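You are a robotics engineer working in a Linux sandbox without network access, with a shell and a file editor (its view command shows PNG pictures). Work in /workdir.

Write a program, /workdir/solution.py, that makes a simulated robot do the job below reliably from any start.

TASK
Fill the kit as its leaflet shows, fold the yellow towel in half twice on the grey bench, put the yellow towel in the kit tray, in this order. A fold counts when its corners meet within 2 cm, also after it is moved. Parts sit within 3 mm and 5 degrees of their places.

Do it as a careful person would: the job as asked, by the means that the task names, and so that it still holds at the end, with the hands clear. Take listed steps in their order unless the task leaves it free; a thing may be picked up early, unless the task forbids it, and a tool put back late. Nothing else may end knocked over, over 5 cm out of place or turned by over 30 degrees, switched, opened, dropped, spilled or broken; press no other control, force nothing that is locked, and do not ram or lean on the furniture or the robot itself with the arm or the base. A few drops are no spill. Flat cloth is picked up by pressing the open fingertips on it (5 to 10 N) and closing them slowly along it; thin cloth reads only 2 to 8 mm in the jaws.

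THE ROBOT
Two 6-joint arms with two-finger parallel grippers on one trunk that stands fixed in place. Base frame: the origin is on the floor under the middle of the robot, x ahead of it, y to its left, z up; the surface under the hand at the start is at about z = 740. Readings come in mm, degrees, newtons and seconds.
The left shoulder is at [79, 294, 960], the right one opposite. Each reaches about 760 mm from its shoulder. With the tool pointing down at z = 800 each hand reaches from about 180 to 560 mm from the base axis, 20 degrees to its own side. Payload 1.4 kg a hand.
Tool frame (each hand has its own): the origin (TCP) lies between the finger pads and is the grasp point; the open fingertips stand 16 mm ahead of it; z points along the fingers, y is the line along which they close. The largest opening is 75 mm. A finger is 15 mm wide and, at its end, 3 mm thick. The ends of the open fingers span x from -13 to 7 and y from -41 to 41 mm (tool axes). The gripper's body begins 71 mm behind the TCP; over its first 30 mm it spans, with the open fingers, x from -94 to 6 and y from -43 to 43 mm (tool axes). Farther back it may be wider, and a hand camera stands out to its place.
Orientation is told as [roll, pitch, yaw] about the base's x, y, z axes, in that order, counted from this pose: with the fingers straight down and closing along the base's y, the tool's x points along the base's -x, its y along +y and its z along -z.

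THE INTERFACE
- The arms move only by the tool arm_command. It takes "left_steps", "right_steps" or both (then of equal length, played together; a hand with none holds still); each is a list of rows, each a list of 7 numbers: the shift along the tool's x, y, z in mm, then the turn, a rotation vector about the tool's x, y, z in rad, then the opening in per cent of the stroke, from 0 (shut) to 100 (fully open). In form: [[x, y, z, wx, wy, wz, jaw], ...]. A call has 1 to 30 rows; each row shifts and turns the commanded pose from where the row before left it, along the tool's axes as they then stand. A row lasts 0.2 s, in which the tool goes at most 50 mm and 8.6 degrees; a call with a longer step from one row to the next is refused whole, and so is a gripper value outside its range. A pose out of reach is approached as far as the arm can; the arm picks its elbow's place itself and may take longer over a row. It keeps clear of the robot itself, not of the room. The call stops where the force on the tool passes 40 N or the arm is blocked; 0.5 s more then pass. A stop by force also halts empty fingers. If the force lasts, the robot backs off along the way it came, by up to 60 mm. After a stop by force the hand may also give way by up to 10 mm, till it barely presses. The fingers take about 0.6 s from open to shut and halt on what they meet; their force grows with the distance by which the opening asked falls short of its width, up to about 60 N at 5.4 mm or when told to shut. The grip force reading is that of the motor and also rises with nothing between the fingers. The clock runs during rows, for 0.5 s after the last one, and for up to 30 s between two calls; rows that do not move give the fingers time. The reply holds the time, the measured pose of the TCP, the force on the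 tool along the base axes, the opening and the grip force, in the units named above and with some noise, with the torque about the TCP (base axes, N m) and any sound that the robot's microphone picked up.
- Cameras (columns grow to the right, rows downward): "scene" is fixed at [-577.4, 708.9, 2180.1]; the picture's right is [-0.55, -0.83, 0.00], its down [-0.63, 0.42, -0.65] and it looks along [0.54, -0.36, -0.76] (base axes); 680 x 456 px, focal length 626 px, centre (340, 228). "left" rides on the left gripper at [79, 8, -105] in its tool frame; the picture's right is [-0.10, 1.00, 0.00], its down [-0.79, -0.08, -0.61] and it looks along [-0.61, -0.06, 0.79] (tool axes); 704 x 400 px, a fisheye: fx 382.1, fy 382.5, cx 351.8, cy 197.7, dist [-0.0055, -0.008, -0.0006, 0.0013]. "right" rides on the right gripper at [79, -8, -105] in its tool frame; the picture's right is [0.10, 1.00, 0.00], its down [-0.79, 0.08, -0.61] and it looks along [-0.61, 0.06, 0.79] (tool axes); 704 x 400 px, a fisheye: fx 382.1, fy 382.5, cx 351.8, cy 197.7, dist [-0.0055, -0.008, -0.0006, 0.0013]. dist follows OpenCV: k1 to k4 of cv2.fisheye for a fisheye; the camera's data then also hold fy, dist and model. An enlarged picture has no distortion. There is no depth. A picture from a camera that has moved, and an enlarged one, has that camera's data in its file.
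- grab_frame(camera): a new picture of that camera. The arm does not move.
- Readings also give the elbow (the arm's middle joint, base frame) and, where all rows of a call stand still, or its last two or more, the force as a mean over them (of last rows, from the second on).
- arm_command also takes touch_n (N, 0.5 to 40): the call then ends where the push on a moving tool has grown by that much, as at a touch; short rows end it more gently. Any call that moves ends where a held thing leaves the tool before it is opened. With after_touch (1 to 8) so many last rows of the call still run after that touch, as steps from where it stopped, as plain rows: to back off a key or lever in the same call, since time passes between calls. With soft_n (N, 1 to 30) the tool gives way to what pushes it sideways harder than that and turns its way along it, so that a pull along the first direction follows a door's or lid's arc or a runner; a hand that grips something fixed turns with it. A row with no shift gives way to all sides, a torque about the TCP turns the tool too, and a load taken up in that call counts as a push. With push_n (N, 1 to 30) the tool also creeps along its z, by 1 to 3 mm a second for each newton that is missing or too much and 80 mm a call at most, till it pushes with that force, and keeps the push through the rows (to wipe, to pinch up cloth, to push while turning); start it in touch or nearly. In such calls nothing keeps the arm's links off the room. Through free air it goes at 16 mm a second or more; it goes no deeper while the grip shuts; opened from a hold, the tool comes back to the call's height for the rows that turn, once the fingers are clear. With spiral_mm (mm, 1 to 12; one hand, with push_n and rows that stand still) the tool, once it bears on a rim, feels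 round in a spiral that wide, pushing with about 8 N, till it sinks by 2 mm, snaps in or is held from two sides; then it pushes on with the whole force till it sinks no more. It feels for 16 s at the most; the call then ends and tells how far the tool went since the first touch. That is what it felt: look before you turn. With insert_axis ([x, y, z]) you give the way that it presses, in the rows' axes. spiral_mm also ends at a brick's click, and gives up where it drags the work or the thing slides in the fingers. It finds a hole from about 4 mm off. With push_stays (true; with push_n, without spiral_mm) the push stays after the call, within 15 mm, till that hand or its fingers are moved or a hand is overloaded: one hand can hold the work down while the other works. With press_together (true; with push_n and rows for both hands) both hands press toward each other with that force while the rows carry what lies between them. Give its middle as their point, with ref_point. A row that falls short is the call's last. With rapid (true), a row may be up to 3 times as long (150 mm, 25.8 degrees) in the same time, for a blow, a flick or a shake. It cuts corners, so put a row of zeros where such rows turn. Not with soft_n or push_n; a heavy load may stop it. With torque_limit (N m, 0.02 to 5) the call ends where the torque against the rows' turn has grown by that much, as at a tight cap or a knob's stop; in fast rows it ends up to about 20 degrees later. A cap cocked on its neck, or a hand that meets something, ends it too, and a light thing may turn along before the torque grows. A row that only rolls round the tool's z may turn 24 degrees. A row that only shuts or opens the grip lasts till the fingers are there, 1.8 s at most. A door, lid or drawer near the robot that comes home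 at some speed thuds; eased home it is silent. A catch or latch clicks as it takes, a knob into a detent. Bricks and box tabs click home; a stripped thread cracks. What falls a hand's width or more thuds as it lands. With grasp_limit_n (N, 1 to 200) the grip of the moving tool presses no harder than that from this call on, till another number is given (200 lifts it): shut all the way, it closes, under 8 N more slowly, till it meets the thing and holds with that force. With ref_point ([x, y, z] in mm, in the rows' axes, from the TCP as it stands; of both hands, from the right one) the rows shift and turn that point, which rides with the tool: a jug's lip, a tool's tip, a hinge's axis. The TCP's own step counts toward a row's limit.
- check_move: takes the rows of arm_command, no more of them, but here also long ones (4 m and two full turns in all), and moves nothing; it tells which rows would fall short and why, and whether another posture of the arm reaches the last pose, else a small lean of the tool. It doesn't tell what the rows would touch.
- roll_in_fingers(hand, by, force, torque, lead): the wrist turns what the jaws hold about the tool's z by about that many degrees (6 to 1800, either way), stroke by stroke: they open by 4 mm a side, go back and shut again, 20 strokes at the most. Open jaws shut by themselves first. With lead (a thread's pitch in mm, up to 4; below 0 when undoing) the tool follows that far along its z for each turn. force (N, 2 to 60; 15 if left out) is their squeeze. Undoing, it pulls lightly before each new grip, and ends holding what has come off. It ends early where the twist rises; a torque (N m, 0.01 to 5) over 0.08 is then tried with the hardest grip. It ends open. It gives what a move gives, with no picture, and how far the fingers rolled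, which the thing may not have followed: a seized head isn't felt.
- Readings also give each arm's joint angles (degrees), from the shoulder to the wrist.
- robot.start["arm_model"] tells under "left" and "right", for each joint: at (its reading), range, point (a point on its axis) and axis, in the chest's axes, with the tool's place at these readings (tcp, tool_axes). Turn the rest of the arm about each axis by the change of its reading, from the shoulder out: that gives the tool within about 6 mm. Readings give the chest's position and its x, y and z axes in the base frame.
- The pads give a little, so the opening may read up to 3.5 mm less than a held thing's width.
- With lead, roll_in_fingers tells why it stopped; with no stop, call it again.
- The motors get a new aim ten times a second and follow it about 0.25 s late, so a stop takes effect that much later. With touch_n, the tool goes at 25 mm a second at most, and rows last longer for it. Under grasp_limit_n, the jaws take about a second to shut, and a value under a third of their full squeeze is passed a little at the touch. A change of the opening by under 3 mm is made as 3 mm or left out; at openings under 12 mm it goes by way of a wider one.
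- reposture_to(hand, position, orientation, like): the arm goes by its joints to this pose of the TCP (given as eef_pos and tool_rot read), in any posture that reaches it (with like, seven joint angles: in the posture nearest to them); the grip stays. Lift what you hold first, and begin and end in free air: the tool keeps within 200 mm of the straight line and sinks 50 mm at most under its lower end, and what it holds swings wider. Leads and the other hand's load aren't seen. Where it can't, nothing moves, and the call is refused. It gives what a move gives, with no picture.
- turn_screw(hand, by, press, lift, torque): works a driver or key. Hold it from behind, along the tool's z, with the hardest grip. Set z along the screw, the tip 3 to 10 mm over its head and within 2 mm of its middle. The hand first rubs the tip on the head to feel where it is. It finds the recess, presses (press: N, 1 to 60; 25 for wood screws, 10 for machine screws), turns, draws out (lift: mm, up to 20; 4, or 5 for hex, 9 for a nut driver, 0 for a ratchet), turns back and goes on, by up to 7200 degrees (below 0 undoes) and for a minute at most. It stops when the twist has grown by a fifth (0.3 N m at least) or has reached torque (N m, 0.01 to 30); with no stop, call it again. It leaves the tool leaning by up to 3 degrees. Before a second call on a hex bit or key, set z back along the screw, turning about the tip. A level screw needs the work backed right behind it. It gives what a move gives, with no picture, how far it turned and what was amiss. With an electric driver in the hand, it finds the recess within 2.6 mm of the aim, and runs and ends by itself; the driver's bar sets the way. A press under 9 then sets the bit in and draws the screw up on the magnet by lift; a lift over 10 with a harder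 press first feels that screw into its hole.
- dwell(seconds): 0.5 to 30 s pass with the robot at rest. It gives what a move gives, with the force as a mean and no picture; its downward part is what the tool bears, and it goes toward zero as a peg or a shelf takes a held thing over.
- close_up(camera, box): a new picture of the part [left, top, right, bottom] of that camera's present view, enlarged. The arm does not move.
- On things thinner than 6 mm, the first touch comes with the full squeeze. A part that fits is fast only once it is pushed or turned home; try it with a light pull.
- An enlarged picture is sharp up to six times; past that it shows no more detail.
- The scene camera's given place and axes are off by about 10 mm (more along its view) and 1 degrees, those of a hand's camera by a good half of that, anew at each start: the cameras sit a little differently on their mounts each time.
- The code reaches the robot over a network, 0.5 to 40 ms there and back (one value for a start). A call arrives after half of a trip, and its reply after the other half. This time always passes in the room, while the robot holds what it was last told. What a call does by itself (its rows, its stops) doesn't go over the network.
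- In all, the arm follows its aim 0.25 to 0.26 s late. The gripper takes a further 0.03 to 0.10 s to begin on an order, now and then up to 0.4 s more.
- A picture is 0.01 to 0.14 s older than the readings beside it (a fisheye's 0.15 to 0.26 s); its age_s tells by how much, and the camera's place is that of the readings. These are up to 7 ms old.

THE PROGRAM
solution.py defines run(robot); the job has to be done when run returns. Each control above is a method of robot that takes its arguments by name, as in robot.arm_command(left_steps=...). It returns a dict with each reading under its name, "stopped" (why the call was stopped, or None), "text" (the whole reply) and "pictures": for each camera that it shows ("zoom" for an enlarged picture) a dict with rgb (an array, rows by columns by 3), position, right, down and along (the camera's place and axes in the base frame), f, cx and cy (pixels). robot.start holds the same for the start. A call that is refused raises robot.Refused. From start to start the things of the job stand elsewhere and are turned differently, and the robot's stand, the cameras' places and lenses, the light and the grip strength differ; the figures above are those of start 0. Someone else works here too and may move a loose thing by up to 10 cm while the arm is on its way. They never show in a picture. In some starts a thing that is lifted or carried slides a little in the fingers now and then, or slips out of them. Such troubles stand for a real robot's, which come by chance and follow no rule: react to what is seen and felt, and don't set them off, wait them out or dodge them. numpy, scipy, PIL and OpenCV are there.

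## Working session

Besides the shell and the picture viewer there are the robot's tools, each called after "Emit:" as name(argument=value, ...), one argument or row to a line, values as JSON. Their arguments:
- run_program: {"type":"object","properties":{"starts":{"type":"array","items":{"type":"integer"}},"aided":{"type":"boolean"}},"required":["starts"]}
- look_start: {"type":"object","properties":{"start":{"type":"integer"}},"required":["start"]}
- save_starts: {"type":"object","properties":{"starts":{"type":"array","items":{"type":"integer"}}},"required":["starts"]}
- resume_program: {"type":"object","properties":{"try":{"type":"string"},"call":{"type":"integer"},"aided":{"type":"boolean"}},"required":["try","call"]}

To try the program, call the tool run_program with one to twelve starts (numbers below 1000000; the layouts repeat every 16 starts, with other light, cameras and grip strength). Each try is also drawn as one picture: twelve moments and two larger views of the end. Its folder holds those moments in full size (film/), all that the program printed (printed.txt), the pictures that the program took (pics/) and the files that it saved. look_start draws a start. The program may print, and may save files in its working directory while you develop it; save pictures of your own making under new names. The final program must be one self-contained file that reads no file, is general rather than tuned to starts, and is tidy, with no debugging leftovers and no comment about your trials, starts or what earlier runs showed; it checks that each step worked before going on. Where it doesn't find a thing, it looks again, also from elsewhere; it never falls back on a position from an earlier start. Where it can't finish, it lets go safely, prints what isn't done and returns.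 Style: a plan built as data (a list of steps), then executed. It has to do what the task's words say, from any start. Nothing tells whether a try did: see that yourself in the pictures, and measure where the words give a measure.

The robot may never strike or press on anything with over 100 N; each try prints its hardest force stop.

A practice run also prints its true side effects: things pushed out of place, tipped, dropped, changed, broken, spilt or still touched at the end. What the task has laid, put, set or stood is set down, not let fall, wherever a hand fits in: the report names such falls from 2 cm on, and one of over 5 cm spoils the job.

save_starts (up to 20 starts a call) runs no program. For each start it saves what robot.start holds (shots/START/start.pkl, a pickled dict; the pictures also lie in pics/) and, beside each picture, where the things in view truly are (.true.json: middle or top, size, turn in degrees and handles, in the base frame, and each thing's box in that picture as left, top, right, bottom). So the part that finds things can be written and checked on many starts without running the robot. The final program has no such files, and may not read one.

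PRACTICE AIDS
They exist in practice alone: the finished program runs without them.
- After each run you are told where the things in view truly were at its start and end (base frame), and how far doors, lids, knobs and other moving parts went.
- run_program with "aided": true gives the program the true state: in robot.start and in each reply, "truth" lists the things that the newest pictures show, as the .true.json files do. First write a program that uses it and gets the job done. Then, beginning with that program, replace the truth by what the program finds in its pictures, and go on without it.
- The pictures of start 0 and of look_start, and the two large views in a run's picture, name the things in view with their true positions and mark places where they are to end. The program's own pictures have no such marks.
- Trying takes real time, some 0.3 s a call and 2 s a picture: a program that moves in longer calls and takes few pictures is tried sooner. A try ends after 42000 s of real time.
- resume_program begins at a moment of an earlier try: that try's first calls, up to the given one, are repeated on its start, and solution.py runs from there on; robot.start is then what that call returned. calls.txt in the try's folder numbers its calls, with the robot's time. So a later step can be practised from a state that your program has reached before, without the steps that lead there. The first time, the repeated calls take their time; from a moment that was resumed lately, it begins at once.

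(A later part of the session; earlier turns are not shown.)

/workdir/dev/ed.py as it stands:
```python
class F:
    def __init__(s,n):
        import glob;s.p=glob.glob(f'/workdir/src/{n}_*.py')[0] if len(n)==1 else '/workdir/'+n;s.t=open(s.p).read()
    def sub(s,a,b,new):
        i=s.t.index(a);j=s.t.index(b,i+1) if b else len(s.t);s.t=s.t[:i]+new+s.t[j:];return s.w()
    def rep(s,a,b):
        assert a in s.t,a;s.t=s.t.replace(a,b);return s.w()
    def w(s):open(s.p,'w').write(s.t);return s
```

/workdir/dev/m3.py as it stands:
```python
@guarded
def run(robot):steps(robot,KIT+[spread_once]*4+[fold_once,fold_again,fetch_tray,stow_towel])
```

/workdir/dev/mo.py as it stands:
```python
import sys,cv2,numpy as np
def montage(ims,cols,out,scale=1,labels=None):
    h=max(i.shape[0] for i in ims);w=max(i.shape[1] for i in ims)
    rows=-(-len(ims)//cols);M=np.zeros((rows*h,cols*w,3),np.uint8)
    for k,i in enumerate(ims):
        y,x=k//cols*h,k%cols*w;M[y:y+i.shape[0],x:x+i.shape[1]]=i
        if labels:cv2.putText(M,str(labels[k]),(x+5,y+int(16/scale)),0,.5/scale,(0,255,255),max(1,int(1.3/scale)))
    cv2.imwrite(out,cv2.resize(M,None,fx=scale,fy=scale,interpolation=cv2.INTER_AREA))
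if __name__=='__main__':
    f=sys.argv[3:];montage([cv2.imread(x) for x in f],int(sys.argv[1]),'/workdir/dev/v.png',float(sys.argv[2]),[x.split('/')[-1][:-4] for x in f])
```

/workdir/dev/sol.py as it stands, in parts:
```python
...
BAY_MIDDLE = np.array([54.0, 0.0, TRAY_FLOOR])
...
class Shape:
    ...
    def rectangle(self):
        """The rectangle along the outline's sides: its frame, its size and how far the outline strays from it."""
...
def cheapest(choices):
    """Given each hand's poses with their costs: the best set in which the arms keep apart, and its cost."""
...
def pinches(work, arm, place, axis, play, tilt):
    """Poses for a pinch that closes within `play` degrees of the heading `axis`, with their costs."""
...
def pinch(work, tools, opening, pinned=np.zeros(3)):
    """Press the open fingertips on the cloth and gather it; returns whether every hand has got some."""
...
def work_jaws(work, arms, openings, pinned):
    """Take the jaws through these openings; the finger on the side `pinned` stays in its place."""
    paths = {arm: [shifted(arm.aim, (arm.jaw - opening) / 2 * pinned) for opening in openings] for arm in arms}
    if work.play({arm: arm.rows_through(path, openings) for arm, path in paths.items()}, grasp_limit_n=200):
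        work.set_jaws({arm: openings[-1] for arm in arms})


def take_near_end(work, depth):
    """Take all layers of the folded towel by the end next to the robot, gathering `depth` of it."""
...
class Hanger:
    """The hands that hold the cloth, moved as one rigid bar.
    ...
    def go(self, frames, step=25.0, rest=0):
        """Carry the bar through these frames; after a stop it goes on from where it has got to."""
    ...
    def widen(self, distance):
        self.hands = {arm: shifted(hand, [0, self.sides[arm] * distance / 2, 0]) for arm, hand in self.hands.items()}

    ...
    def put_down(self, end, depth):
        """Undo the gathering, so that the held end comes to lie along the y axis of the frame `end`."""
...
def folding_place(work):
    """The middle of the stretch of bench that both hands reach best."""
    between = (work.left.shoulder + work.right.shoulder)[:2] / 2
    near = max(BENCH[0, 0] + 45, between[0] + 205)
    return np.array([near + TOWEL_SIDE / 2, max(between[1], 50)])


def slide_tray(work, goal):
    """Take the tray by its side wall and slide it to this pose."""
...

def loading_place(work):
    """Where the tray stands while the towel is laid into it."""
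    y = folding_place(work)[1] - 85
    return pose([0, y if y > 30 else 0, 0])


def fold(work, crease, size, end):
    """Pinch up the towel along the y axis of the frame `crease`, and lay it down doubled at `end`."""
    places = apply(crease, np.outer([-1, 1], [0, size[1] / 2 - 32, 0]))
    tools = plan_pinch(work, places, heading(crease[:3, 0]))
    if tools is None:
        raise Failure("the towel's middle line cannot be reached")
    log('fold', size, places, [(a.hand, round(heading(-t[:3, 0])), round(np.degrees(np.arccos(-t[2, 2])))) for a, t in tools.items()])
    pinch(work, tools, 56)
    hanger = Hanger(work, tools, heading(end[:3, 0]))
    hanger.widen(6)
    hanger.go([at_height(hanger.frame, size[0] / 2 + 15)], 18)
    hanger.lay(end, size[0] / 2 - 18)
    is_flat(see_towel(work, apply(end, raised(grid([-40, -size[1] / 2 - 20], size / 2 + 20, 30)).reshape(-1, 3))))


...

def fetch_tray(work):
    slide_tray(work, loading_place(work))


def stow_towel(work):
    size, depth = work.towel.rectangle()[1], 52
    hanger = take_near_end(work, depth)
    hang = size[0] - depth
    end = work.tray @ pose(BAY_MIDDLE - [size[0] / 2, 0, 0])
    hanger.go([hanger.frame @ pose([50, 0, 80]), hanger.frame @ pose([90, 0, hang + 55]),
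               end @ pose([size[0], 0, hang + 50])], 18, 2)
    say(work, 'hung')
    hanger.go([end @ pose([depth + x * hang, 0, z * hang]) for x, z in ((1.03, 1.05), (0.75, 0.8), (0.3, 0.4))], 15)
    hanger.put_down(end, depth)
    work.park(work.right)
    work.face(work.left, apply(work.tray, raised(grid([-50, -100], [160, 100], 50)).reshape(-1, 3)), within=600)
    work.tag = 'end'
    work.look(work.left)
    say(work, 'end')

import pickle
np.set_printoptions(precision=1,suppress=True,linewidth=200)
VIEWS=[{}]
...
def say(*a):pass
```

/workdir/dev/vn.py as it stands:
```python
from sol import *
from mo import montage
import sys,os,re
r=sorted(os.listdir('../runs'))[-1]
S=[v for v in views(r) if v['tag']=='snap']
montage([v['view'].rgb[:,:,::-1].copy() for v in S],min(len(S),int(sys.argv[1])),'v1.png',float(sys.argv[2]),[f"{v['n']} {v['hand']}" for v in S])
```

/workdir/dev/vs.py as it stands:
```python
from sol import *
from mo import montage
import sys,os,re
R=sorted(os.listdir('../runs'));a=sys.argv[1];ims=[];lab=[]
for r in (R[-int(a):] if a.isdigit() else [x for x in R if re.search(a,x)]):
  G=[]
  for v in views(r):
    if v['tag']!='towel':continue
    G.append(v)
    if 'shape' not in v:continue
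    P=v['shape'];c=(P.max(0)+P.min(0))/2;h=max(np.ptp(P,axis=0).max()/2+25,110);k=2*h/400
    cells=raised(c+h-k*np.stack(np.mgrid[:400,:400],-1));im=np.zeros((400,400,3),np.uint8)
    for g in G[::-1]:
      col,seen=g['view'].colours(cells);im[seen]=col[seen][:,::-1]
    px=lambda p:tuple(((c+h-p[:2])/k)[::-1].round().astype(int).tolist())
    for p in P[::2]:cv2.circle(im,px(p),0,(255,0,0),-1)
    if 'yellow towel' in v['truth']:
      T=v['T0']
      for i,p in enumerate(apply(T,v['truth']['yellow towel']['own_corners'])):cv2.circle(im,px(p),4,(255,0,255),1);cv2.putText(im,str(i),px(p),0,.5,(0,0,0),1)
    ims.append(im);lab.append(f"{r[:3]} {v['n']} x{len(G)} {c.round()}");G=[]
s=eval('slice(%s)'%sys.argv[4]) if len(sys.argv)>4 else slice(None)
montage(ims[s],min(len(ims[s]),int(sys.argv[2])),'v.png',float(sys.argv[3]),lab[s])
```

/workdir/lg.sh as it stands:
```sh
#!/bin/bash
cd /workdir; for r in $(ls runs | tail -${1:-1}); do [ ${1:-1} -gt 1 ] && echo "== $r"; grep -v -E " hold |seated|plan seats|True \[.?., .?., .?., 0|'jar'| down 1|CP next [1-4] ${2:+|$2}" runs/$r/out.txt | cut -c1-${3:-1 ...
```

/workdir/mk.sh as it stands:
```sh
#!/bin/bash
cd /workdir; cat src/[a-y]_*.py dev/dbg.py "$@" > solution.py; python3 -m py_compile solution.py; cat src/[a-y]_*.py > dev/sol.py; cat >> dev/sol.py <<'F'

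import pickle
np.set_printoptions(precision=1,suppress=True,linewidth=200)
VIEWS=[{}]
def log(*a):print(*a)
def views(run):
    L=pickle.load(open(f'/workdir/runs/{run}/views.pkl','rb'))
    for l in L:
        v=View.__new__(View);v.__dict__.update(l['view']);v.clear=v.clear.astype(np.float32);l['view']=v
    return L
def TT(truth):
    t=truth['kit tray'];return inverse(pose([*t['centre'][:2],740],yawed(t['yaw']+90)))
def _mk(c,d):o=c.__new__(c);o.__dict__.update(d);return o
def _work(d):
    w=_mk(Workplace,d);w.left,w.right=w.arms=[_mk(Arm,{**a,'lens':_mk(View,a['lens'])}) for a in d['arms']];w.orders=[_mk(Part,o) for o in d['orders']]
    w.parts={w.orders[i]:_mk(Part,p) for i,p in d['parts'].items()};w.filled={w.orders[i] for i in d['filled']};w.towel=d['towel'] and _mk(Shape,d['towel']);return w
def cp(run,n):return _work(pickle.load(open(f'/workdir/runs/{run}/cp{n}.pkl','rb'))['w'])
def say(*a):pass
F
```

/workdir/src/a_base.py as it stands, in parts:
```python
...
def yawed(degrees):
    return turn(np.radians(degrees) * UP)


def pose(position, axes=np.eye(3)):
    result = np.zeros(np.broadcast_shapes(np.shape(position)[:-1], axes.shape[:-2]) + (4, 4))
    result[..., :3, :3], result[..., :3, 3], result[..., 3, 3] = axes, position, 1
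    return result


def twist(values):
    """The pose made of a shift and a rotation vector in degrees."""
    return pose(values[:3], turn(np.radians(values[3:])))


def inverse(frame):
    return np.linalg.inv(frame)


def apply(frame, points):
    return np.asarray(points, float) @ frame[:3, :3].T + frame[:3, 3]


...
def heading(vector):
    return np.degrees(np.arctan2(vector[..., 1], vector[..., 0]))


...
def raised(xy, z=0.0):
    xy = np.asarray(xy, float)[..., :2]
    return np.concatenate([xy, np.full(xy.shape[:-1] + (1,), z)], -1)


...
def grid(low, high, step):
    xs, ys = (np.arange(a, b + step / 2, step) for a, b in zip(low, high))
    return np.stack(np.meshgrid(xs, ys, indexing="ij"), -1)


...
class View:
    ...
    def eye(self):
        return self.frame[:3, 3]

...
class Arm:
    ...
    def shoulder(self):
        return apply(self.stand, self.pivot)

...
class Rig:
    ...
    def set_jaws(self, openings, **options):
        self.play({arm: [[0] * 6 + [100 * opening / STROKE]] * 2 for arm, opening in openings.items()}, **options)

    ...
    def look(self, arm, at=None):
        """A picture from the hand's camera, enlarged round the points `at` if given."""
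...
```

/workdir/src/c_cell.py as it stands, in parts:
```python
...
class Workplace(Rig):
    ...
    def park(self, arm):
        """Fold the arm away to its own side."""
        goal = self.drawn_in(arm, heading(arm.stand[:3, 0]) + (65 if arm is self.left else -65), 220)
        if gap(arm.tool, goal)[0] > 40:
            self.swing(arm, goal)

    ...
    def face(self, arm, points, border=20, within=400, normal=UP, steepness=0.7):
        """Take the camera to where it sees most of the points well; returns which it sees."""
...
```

Emit:
resume_program(
  try="052_start12",
  call=248,
  aided=true,
)

```text
start 12: the program ran to its end; ended at 599 s after 56 calls; force stops 0; side effects: none; picture: runs/058_start12/film.png
truly, at the start (base frame, mm): red plum stamp middle [544.0, -384.0, 760.0], turned -145.0 degrees; blue wave stamp middle [236.0, -366.0, 760.0], turned -152.0 degrees; green pine stamp middle [437.0, -390.0, 760.0], turned 10.0 degrees; purple iris stamp middle [486.0, -334.0, 760.0], turned -20.0 degrees; red ink jar middle [313.0, -261.0, 760.0], turned 162.0 degrees; blue ink jar middle [334.0, -370.0, 760.0], turned -70.0 degrees; green ink jar middle [480.0, -277.0, 760.0], turned 2.0 degrees; yellow towel middle [368.0, 324.0, 759.0], its own corners [[394.0, 341.0, 741.0], [380.0, 239.0, 746.0], [397.0, 271.0, 793.0], [275.0, 432.0, 741.0]], 26% lying open; grey bench top [535.0, 80.0, 740.0], turned 90.0 degrees; kit tray top [449.0, -105.0, 745.0], turned 90.0 degrees; kit tray middle [395.0, -105.0, 753.0], turned -90.0 degrees
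truly, at the end (base frame, mm): red plum stamp middle [260.0, -30.0, 765.0], turned -89.0 degrees; blue wave stamp middle [260.0, -81.0, 765.0], turned -90.0 degrees; green pine stamp middle [260.0, -134.0, 765.0], turned -89.0 degrees; purple iris stamp middle [260.0, -187.0, 765.0], turned -89.0 degrees; red ink jar middle [310.0, -43.0, 765.0], turned -125.0 degrees; blue ink jar middle [310.0, -107.0, 765.0], turned -84.0 degrees; green ink jar middle [311.0, -172.0, 765.0], turned -43.0 degrees; yellow towel middle [471.0, -123.0, 755.0], its own corners [[483.0, -181.0, 746.0], [498.0, -147.0, 754.0], [467.0, -47.0, 762.0], [377.0, -48.0, 746.0]], 25% lying open; grey bench top [535.0, 80.0, 740.0], turned 90.0 degrees; kit tray top [450.0, -106.0, 745.0], turned 91.0 degrees; kit tray middle [396.0, -107.0, 753.0], turned -89.0 degrees; kit leaflet middle [728.0, -167.0, 873.0], turned -96.0 degrees
```

```bash
cd /workdir; ./lg.sh 1 'refind|take '; cd dev; python3 vn.py 2 0.6; python3 vs.py 1 3 0.8
```

```text
248: near end [320. 170.5] ['right', 91, 0, 'left', -90, -40]
253: pressed 58.1, 5 58.0, 0 [[-0.6, 0.9, 0.5], [0.3, -1.8, -0.2]]
254: shut 4.2, 6 4.9, 1 [[179, 182, 5], [-101, 179, 7], [-94, 173, 1], [178, 181, 1]]
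255: hung 4.1, 309 4.9, 302 [[-73, 284, 32], [-95, 303, 305], [-87, 298, 300], [-94, 282, 26]]
256: 150, 133.97 4.1, 137 4.8, 133 [[-63, 303, 5], [91, 302, 134], [99, 297, 129], [-74, 293, 17]]
259: 110, 95 4.1, 97 4.8, 95 [[-63, 303, 5], [52, 303, 95], [59, 298, 89], [-73, 292, 17]]
262: 75, 55 4.1, 59 4.8, 54 [[-63, 303, 5], [16, 303, 56], [23, 298, 50], [-73, 292, 17]]
265: down 4.1, 11 4.8, 7 [[-63, 303, 5], [-29, 295, 9], [-22, 289, 3], [-73, 292, 17]]
266: open 46.4, 12 45.7, 6 [[-61, 305, 4], [-47, 296, 19], [-22, 290, 4], [-71, 295, 17]]
268: left 46.4, 123 45.7, 120 [[-61, 305, 4], [-53, 295, 7], [-22, 290, 4], [-71, 295, 16]]
271: shape 0.27 [167.1 171.4] 27.20 [[-78., 144.], 105, [79., 130.], 77, [89., 207.], 131, [88., 303.], 87, [-70., 300.], 100]
272: CP next 13 fold_again t 509.9 141
287: CP next 14 fetch_tray t 546.7 178
287: near end [167.1 171.4] ['right', 88, 23, 'left', 87, -12]
292: pressed 64.3, 5 63.8, 3 [[4. , 1.7, 0.6], [1.7, 0.4, 2.]]
293: shut 3.7, 6 4.2, 5 [[-55, 297, 2], [-33, 272, 6], [-17, 287, 2], [-33, 269, 21]]
294: hung 2.0, 176 3.6, 173 [[128, -79, 26], [167, -30, 104], [154, 67, 119], [134, 53, 189]]
296: down 2.0, 18 3.6, 17 [[90, -76, 6], [104, -40, 19], [73, 59, 36], [29, 52, 33]]
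297: open 51.7, 19 52.2, 16 [[87, -76, 6], [103, -42, 14], [71, 58, 22], [-18, 57, 6]]
299: left 51.7, 129 52.2, 130 [[88, -76, 6], [103, -42, 14], [72, 58, 22], [-18, 57, 6]]
303: end 51.7, 351 52.2, 201 [[88, -76, 6], [103, -42, 14], [72, 58, 22], [-18, 57, 6]]
304: CP next 15 stow_towel t 599.1 298
304: real time 298
```

View /workdir/dev/v1.png

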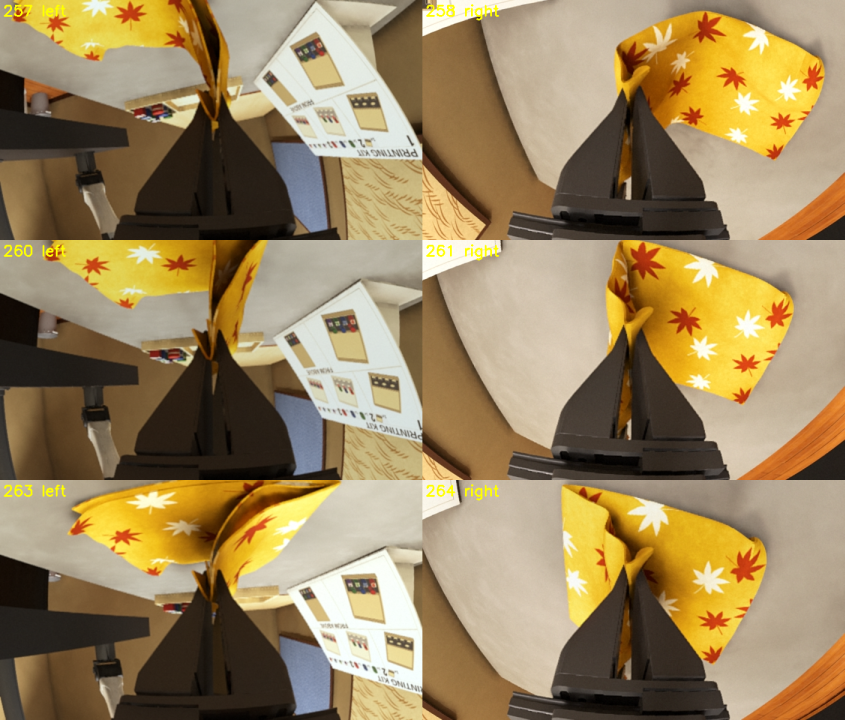

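View /workdir/dev/v.png

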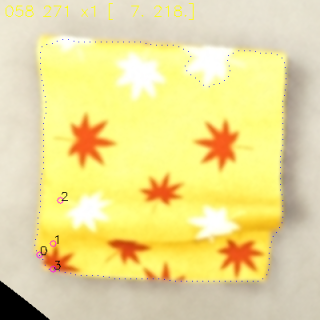

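```bash
cd /workdir/dev; python3 - <<'E'
from ed import F
h=F('h')
h.sub("    def put_down",None,'''    def put_down(self, end, depth):
        """Let go so that the gathered cloth unfolds onto the y axis of the frame `end`."""
        self.go([end @ twist([depth + 8, 0, 30, 0, -20, 0]), end @ twist([depth, 0, 10, 0, -30, 0])], 10, 1)
        say(self.work, 'down')
        self.work.set_jaws({arm: 22 for arm in self.hands})
        say(self.work, 'open')
        self.go([end @ twist([0, 0, 22, 0, -25, 0])], 10)
        say(self.work, 'wiped')
        self.go([end @ twist([-15, 0, 60, 0, -15, 0])], 15)
        self.widen(90)
        self.go([end @ pose([0, 0, 120])])
        say(self.work, 'left')
''')
i=F('i')
i.rep("    end = pose([folding_place(work)[0] - 85, loading_place(work)[1, 3] + 220, 0])\n    hanger.go","    end = pose([folding_place(work)[0] + 10, loading_place(work)[1, 3] + 220, 0], yawed(180))\n    hanger = Hanger(work, hanger.hands, 180)\n    hanger.go")
i.rep("hanger.frame @ pose([60, 0, 150])","hanger.frame @ pose([-60, 0, 150])").rep("end = pose([c[0], c[1] - size[1] / 2, 0])","end = pose([c[0], c[1] - size[1] / 2 + 5, 0], yawed(180))")
i.sub("    size, depth = work.towel.rectangle()[1], 52","    work.park(work.right)",'''    size, depth = work.towel.rectangle()[1], 28
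    hanger = take_near_end(work, depth)
    hang = size[0] - depth
    end = work.tray @ pose(BAY_MIDDLE - [size[0] / 2, 0, 0])
    hanger.go([hanger.frame @ pose([50, 0, 80]), hanger.frame @ pose([90, 0, hang + 55]),
               end @ pose([size[0], 0, hang + 50])], 18, 2)
    say(work, 'hung')
    hanger.go([end @ pose([depth + x * hang, 0, z * hang]) for x, z in ((1.03, 1.05), (0.75, 0.8), (0.3, 0.4))], 15)
    hanger.put_down(end, depth)
''')
E
cd ..; ./mk.sh dev/m3.py; sed -i "s/v\['tag'\]=='snap'/v['tag'] in('snap','end')/" dev/vn.py; cat >> dev/vs.py <<'E'
E
```

```text
(no output)
```

Emit:
resume_program(
  try="052_start12",
  call=248,
  aided=true,
)

```text
start 12: the program ran to its end; ended at 608 s after 57 calls; force stops 0; side effects: none; picture: runs/059_start12/film.png
truly, at the start (base frame, mm): red plum stamp middle [544.0, -384.0, 760.0], turned -145.0 degrees; blue wave stamp middle [236.0, -366.0, 760.0], turned -152.0 degrees; green pine stamp middle [437.0, -390.0, 760.0], turned 10.0 degrees; purple iris stamp middle [486.0, -334.0, 760.0], turned -20.0 degrees; red ink jar middle [313.0, -261.0, 760.0], turned 162.0 degrees; blue ink jar middle [334.0, -370.0, 760.0], turned -70.0 degrees; green ink jar middle [480.0, -277.0, 760.0], turned 2.0 degrees; yellow towel middle [368.0, 324.0, 759.0], its own corners [[394.0, 341.0, 741.0], [380.0, 239.0, 746.0], [397.0, 271.0, 793.0], [275.0, 432.0, 741.0]], 26% lying open; grey bench top [535.0, 80.0, 740.0], turned 90.0 degrees; kit tray top [449.0, -105.0, 745.0], turned 90.0 degrees; kit tray middle [395.0, -105.0, 753.0], turned -90.0 degrees
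truly, at the end (base frame, mm): red plum stamp middle [258.0, -29.0, 765.0], turned -90.0 degrees; blue wave stamp middle [259.0, -81.0, 765.0], turned -90.0 degrees; green pine stamp middle [259.0, -134.0, 765.0], turned -90.0 degrees; purple iris stamp middle [260.0, -186.0, 765.0], turned -90.0 degrees; red ink jar middle [310.0, -43.0, 765.0], turned -126.0 degrees; blue ink jar middle [310.0, -107.0, 765.0], turned -84.0 degrees; green ink jar middle [310.0, -171.0, 765.0], turned -43.0 degrees; yellow towel middle [453.0, -98.0, 749.0], its own corners [[515.0, -13.0, 746.0], [534.0, -21.0, 746.0], [529.0, -19.0, 749.0], [485.0, -52.0, 746.0]], 27% lying open; grey bench top [535.0, 80.0, 740.0], turned 90.0 degrees; kit tray top [450.0, -105.0, 745.0], turned 90.0 degrees; kit tray middle [396.0, -106.0, 753.0], turned -90.0 degrees; kit leaflet middle [728.0, -167.0, 873.0], turned -96.0 degrees
```

```bash
cd /workdir; ./lg.sh 1 'refind|take '; cd dev; python3 vn.py 3 0.5; python3 vs.py 1 3 0.8
```

```text
248: near end [320. 170.5] ['right', 91, 0, 'left', -90, -40]
253: pressed 58.1, 5 58.0, 0 [[-0.8, 0.6, 0.5], [0.3, -1.7, -0.2]]
254: shut 4.2, 6 6.5, 1 [[178, 181, 5], [-101, 180, 9], [-94, 174, 1], [177, 180, 1]]
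255: hung 4.1, 305 4.4, 300 [[78, 279, 29], [67, 303, 302], [75, 296, 296], [57, 276, 23]]
256: 150, 133.97 4.1, 138 4.2, 134 [[84, 284, 18], [-113, 305, 138], [-106, 299, 130], [55, 267, 1]]
259: 110, 95 4.1, 98 4.2, 94 [[85, 283, 19], [-74, 305, 98], [-66, 298, 89], [55, 267, 1]]
262: 75, 55 4.1, 59 4.2, 56 [[85, 283, 19], [-38, 305, 58], [-31, 298, 50], [55, 267, 1]]
265: down 4.1, 21 4.2, 19 [[80, 288, 17], [27, 276, 23], [33, 269, 13], [55, 268, 1]]
266: open 22.1, 18 22.3, 14 [[81, 287, 18], [22, 280, 28], [19, 275, 14], [55, 268, 1]]
267: wiped 22.1, 25 22.3, 21 [[84, 288, 16], [85, 276, 40], [64, 272, 32], [55, 268, 1]]
269: left 22.1, 121 22.3, 120 [[83, 289, 12], [107, 283, 13], [105, 277, 16], [55, 268, 1]]
272: shape 0.27 [162.8 171.9] 8.87 [[-43., 112.], 81, [107., 116.], 88, [110., 277.], 95, [-50., 284.], 93]
273: CP next 13 fold_again t 516.7 163
287: CP next 14 fetch_tray t 550.3 200
287: near end [162.8 171.9] ['right', 91, 23, 'left', 90, -12]
292: pressed 40.0, 5 39.8, 3 [[0.9, -0.5, 0.4], [2., 0., 2.]]
293: shut 5.3, 6 4.4, 4 [[83, 288, 12], [107, 281, 15], [105, 275, 16], [55, 268, 1]]
294: hung 5.1, 191 3.9, 192 [[159, 97, 70], [172, 91, 63], [174, 93, 73], [133, 81, 77]]
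296: down 4.1, 19 3.7, 15 [[118, 92, 6], [137, 85, 6], [132, 86, 9], [89, 53, 6]]
297: open 22.1, 21 21.8, 15 [[120, 92, 6], [139, 84, 6], [134, 86, 9], [90, 53, 6]]
298: wiped 22.1, 31 21.8, 29 [[120, 92, 6], [139, 84, 6], [134, 86, 9], [90, 53, 6]]
300: left 22.1, 127 21.8, 127 [[120, 92, 6], [139, 84, 6], [134, 86, 9], [90, 53, 6]]
304: end 22.1, 360 21.8, 201 [[120, 92, 6], [139, 84, 6], [134, 86, 9], [90, 53, 6]]
305: CP next 15 stow_towel t 608.5 362
305: real time 362
```

View /workdir/dev/v1.png

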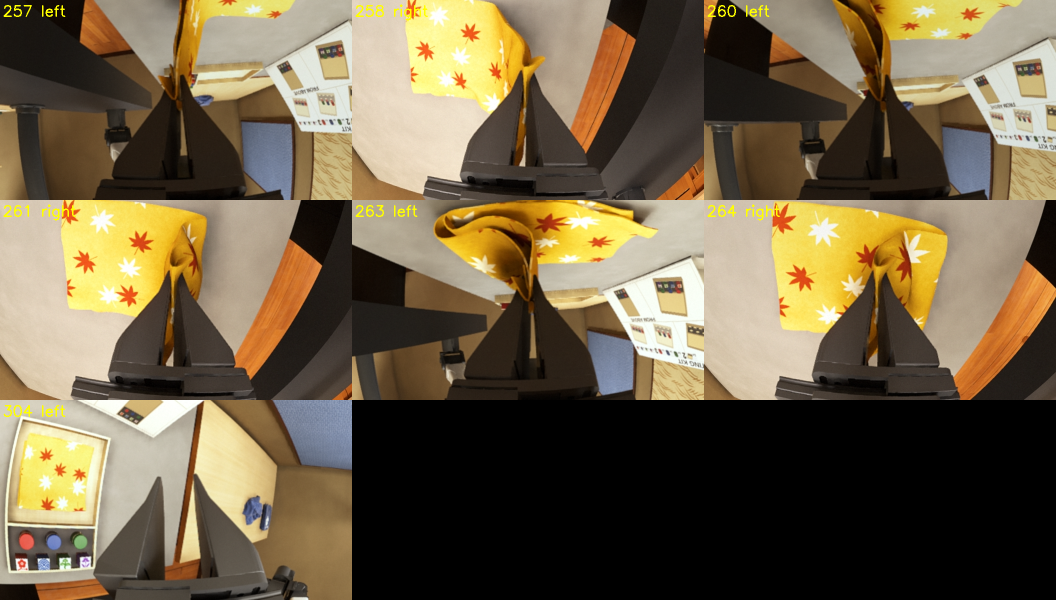

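```bash
cd /workdir; grep -E 'hung|laid' runs/047_start7/out.txt | cut -c1-150; cd dev; python3 - <<'E'
from ed import F
i=F('i')
i.rep("end @ pose([-35, 0, hang + 30])","end @ pose([-70, 0, hang + 25])").rep("([(-15, hang - 3), (45, hang - 40), (150, hang - 140)], [(110, 95)], [(75, 55)])","([(-62, hang + 8), (60, hang - 30), (100, hang - 55), (160, hang - 135)], [(110, 95)])")
i.rep("folding_place(work)[0] + 10","folding_place(work)[0] + 30")
i.rep("end @ pose([size[0], 0, hang + 50])","end @ pose([size[0] + 15, 0, hang + 50])")
i.rep("    hanger.go([end @ pose([depth + x * hang, 0, z * hang]) for x, z in ((1.03, 1.05), (0.75, 0.8), (0.3, 0.4))], 15)","    hanger.go([end @ pose([size[0] + x, 0, hang + z]) for x, z in ((15, 2), (-35, -16), (-78, -42), (-110, -80))], 15)")
i.rep("        work.tag = 'snap'\n        for arm in work.arms:\n            work.look(arm)\n","    work.tag = 'snap'\n    for arm in work.arms:\n        work.look(arm)\n")
E
cd ..; ./mk.sh dev/m3.py
```

```text
276: hung 2.5, 440 29.6, 205 [[-47, 427, 186], [-7, 380, 57], [-86, 416, 170], [-63, 406, 422]]
279: laid 21.6, 92 29.6, 205 [[-36, 220, 2], [47, 306, 1], [-97, 84, 1], [-76, -61, 2]]
296: hung 2.3, 318 2.3, 326 [[167, 135, 179], [158, 283, 239], [198, 6, 90], [185, -141, 321]]
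299: laid 22.3, 93 22.3, 98 [[-53, 132, 1], [-121, 291, 3], [67, 10, 1], [-192, -134, 1]]
319: hung 2.1, 318 2.3, 325 [[175, 221, 51], [176, 199, 324], [200, -95, 337], [191, -109, 44]]
322: laid 22.3, 20 22.3, 13 [[97, 216, 1], [-186, 182, 45], [-160, -115, 29], [88, -120, 14]]
```

Emit:
resume_program(
  try="052_start12",
  call=248,
  aided=true,
)

```text
start 12: the program ran to its end; ended at 612 s after 53 calls; force stops 0; side effects: none; picture: runs/060_start12/film.png
truly, at the start (base frame, mm): red plum stamp middle [544.0, -384.0, 760.0], turned -145.0 degrees; blue wave stamp middle [236.0, -366.0, 760.0], turned -152.0 degrees; green pine stamp middle [437.0, -390.0, 760.0], turned 10.0 degrees; purple iris stamp middle [486.0, -334.0, 760.0], turned -20.0 degrees; red ink jar middle [313.0, -261.0, 760.0], turned 162.0 degrees; blue ink jar middle [334.0, -370.0, 760.0], turned -70.0 degrees; green ink jar middle [480.0, -277.0, 760.0], turned 2.0 degrees; yellow towel middle [368.0, 324.0, 759.0], its own corners [[394.0, 341.0, 741.0], [380.0, 239.0, 746.0], [397.0, 271.0, 793.0], [275.0, 432.0, 741.0]], 26% lying open; grey bench top [535.0, 80.0, 740.0], turned 90.0 degrees; kit tray top [449.0, -105.0, 745.0], turned 90.0 degrees; kit tray middle [395.0, -105.0, 753.0], turned -90.0 degrees
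truly, at the end (base frame, mm): red plum stamp middle [261.0, -27.0, 765.0], turned -90.0 degrees; blue wave stamp middle [261.0, -79.0, 765.0], turned -90.0 degrees; green pine stamp middle [260.0, -131.0, 765.0], turned -90.0 degrees; purple iris stamp middle [260.0, -184.0, 765.0], turned -90.0 degrees; red ink jar middle [312.0, -42.0, 765.0], turned -126.0 degrees; blue ink jar middle [311.0, -105.0, 765.0], turned -85.0 degrees; green ink jar middle [311.0, -170.0, 765.0], turned -44.0 degrees; yellow towel middle [461.0, -119.0, 757.0], its own corners [[551.0, -76.0, 746.0], [556.0, -77.0, 754.0], [526.0, -41.0, 746.0], [464.0, -62.0, 746.0]], 25% lying open; grey bench top [535.0, 80.0, 740.0], turned 90.0 degrees; kit tray top [451.0, -105.0, 745.0], turned 90.0 degrees; kit tray middle [397.0, -105.0, 753.0], turned -90.0 degrees; kit leaflet middle [728.0, -167.0, 873.0], turned -96.0 degrees
```

```bash
cd /workdir; ./lg.sh 1 'refind|take |pressed'
```

```text
248: near end [320. 170.5] ['right', 91, 0, 'left', -90, -40]
254: shut 4.4, 6 5.3, 1 [[178, 181, 5], [-102, 181, 9], [-95, 175, 1], [178, 180, 1]]
255: hung 4.2, 301 4.8, 296 [[141, 282, 24], [123, 306, 297], [131, 299, 293], [122, 275, 19]]
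256: 160, 138.97 4.2, 143 4.2, 140 [[87, 299, 1], [-102, 307, 143], [-95, 300, 135], [82, 292, 1]]
257: 110, 95 4.2, 98 4.2, 94 [[87, 299, 1], [-53, 305, 97], [-46, 298, 90], [82, 292, 1]]
260: down 4.4, 18 4.2, 19 [[88, 300, 5], [40, 296, 19], [46, 290, 10], [83, 293, 1]]
261: open 22.4, 15 22.3, 11 [[87, 302, 1], [43, 299, 31], [38, 293, 19], [83, 295, 1]]
262: wiped 22.4, 24 22.3, 21 [[95, 302, 1], [89, 298, 37], [77, 292, 25], [90, 295, 1]]
264: left 22.4, 121 22.3, 121 [[95, 302, 2], [124, 299, 1], [118, 293, 13], [90, 295, 1]]
267: shape 0.28 [168.7 169.8] 6.38 [[-34., 134.], 94, [123., 136.], 93, [123., 293.], 96, [-38., 304.], 91]
268: CP next 13 fold_again t 517.1 151
283: CP next 14 fetch_tray t 553.8 186
283: near end [168.7 169.8] ['right', 91, 15, 'left', 90, -23]
289: shut 2.9, 7 6.6, 3 [[96, 298, 2], [124, 290, 1], [110, 295, 9], [90, 292, 1]]
290: hung 2.2, 200 3.9, 198 [[156, 31, 25], [160, 25, 19], [190, 82, 65], [151, 69, 54]]
292: down 2.2, 28 3.7, 13 [[156, 29, 6], [161, 28, 14], [130, 63, 6], [69, 43, 6]]
293: open 22.3, 26 21.8, 14 [[156, 29, 6], [161, 28, 14], [131, 63, 6], [69, 43, 6]]
294: wiped 22.3, 31 21.8, 28 [[156, 29, 6], [161, 28, 14], [131, 64, 6], [69, 43, 6]]
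296: left 22.3, 130 21.8, 125 [[156, 29, 6], [161, 28, 14], [131, 64, 6], [69, 43, 6]]
300: end 22.3, 359 21.8, 201 [[156, 29, 6], [161, 28, 14], [131, 64, 6], [69, 43, 6]]
301: CP next 15 stow_towel t 612.2 305
301: real time 305
```

```bash
cd /workdir/dev; python3 - <<'E'
from ed import F
h=F('h')
h.sub("        self.work.set_jaws({arm: 22 for arm in self.hands})\n        say(self.work, 'open')","        self.widen(90)\n        self.go([end @ pose([0, 0, 120",'''        work_jaws(self.work, self.hands, [10, 22, 36, 50, 50], end[:3, 0])
        say(self.work, 'open')
        self.go([end @ twist([depth - 25, 0, 70, 0, -25, 0])], 15)
''').rep("self.go([end @ pose([0, 0, 120])])","self.go([end @ pose([depth, 0, 120])])")
i=F('i')
i.sub("def loading_place","def fold(","")
i.rep("pose([folding_place(work)[0] + 30, loading_place(work)[1, 3] + 220, 0], yawed(180))","pose([work.right.shoulder[0] + 420, folding_place(work)[1], 0], yawed(180))")
i.sub("def fetch_tray",None,'''def fetch_tray(work):
    slide_tray(work, np.eye(4))


def stow_towel(work):
    (frame, size, _), arm, depth = work.towel.rectangle(), work.right, 30
    side, opening = frame @ twist([0, -size[1] / 2, 0, 0, 0, 90]), depth + 12
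    tools, _ = cheapest({arm: pinches(work, arm, apply(side, [depth - opening / 2, 0, 0]), heading(side[:3, 0]), 0, 3)})
    pinch(work, tools, opening, side[:3, 0])
    hanger = Hanger(work, tools, heading(side[:3, 0]))
    end = work.tray @ pose(BAY_MIDDLE + [0, depth - size[1] / 2, 0], yawed(90))
    run = apply(inverse(end), hanger.frame[:3, 3])[0]
    for x, z in ((run - 50, 30), (200, 55), (130, 55), (60, 40), (10, 15), (-4, 5)):
        hanger.go([end @ pose([x, 0, z])], 15)
        say(work, (x, z))
    work_jaws(work, tools, [8, 16, 24, 32, 32], end[:3, 0])
    hanger.go([end @ pose([-20, 0, 70])], 15)
    work.face(arm, apply(work.tray, raised(grid([-50, -100], [160, 100], 50)).reshape(-1, 3)), within=600)
    work.tag = 'end'
    work.look(arm)
    say(work, 'end')
''')
E
sed -i 's/fetch_tray,stow_towel/stow_towel,fetch_tray/' m3.py; cd ..; ./mk.sh dev/m3.py
```

```text
(no output)
```

Emit:
resume_program(
  try="052_start12",
  call=248,
  aided=true,
)

```text
start 12: the program ran to its end; ended at 587 s after 51 calls; force stops 0; side effects: none; picture: runs/061_start12/film.png
truly, at the start (base frame, mm): red plum stamp middle [544.0, -384.0, 760.0], turned -145.0 degrees; blue wave stamp middle [236.0, -366.0, 760.0], turned -152.0 degrees; green pine stamp middle [437.0, -390.0, 760.0], turned 10.0 degrees; purple iris stamp middle [486.0, -334.0, 760.0], turned -20.0 degrees; red ink jar middle [313.0, -261.0, 760.0], turned 162.0 degrees; blue ink jar middle [334.0, -370.0, 760.0], turned -70.0 degrees; green ink jar middle [480.0, -277.0, 760.0], turned 2.0 degrees; yellow towel middle [368.0, 324.0, 759.0], its own corners [[394.0, 341.0, 741.0], [380.0, 239.0, 746.0], [397.0, 271.0, 793.0], [275.0, 432.0, 741.0]], 26%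 lying open; grey bench top [535.0, 80.0, 740.0], turned 90.0 degrees; kit tray top [449.0, -105.0, 745.0], turned 90.0 degrees; kit tray middle [395.0, -105.0, 753.0], turned -90.0 degrees
truly, at the end (base frame, mm): red plum stamp middle [261.0, -28.0, 765.0], turned -90.0 degrees; blue wave stamp middle [261.0, -80.0, 765.0], turned -90.0 degrees; green pine stamp middle [260.0, -132.0, 765.0], turned -90.0 degrees; purple iris stamp middle [260.0, -185.0, 765.0], turned -90.0 degrees; red ink jar middle [311.0, -43.0, 765.0], turned -126.0 degrees; blue ink jar middle [311.0, -106.0, 765.0], turned -85.0 degrees; green ink jar middle [311.0, -171.0, 765.0], turned -44.0 degrees; yellow towel middle [450.0, -96.0, 750.0], its own corners [[520.0, -12.0, 747.0], [523.0, -15.0, 749.0], [532.0, -32.0, 752.0], [516.0, -11.0, 746.0]], 26% lying open; grey bench top [535.0, 80.0, 740.0], turned 90.0 degrees; kit tray top [451.0, -106.0, 745.0], turned 90.0 degrees; kit tray middle [397.0, -106.0, 753.0], turned -90.0 degrees
```

```bash
cd /workdir; ./lg.sh 1 'refind|take |pressed'; cd dev; python3 vn.py 3 0.6; python3 vs.py 1 3 0.8
```

```text
248: near end [320. 170.5] ['right', 91, 0, 'left', -90, -40]
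254: shut 4.6, 6 5.3, 1 [[178, 182, 5], [-102, 181, 7], [-95, 175, 1], [177, 181, 1]]
255: hung 4.4, 301 4.4, 297 [[169, 164, 20], [149, 187, 294], [159, 181, 290], [150, 161, 19]]
256: 160, 138.97 4.4, 144 4.4, 140 [[99, 189, 5], [-75, 187, 143], [-67, 182, 135], [99, 186, 1]]
257: 110, 95 4.4, 99 4.4, 95 [[99, 189, 5], [-26, 187, 98], [-18, 182, 91], [99, 186, 1]]
260: down 4.4, 17 4.4, 19 [[100, 189, 6], [50, 188, 18], [56, 183, 10], [99, 186, 1]]
261: open 50.0, 16 50.0, 11 [[126, 186, 3], [109, 185, 32], [102, 184, 30], [122, 185, 1]]
263: left 50.0, 123 50.0, 119 [[125, 186, 2], [124, 188, 8], [114, 186, 13], [121, 184, 1]]
266: shape 0.27 [159.6 171.1] 4.07 [[-40., 32.], 93, [112., 22.], 90, [123., 184.], 96, [-33., 197.], 93]
267: CP next 13 fold_again t 509.6 155
274: shut 50.0, 200 3.1, 3 [[126, 184, 3], [126, 185, 4], [135, 165, 9], [122, 182, 1]]
275: 345.61, 30 50.0, 200 3.1, 38 [[132, 141, 3], [132, 143, 4], [144, 124, 7], [129, 139, 1]]
276: 200, 55 50.0, 200 3.1, 60 [[138, -26, 3], [139, -25, 4], [149, -45, 7], [135, -28, 1]]
277: 130, 55 50.0, 200 3.1, 61 [[134, -87, 3], [135, -85, 4], [147, -106, 6], [131, -89, 1]]
278: 60, 40 50.0, 200 3.1, 48 [[136, -157, 12], [138, -155, 18], [152, -175, 35], [130, -164, 1]]
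279: 10, 15 50.0, 200 3.1, 22 [[130, -188, 7], [133, -190, 9], [147, -212, 11], [126, -187, 6]]
280: -4, 5 50.0, 200 3.1, 14 [[130, -201, 7], [133, -203, 9], [146, -224, 13], [126, -199, 6]]
284: end 50.0, 200 32.1, 386 [[130, -201, 7], [132, -203, 9], [143, -223, 12], [126, -199, 6]]
285: CP next 14 stow_towel t 554.2 262
299: CP next 15 fetch_tray t 586.9 301
299: real time 301
```

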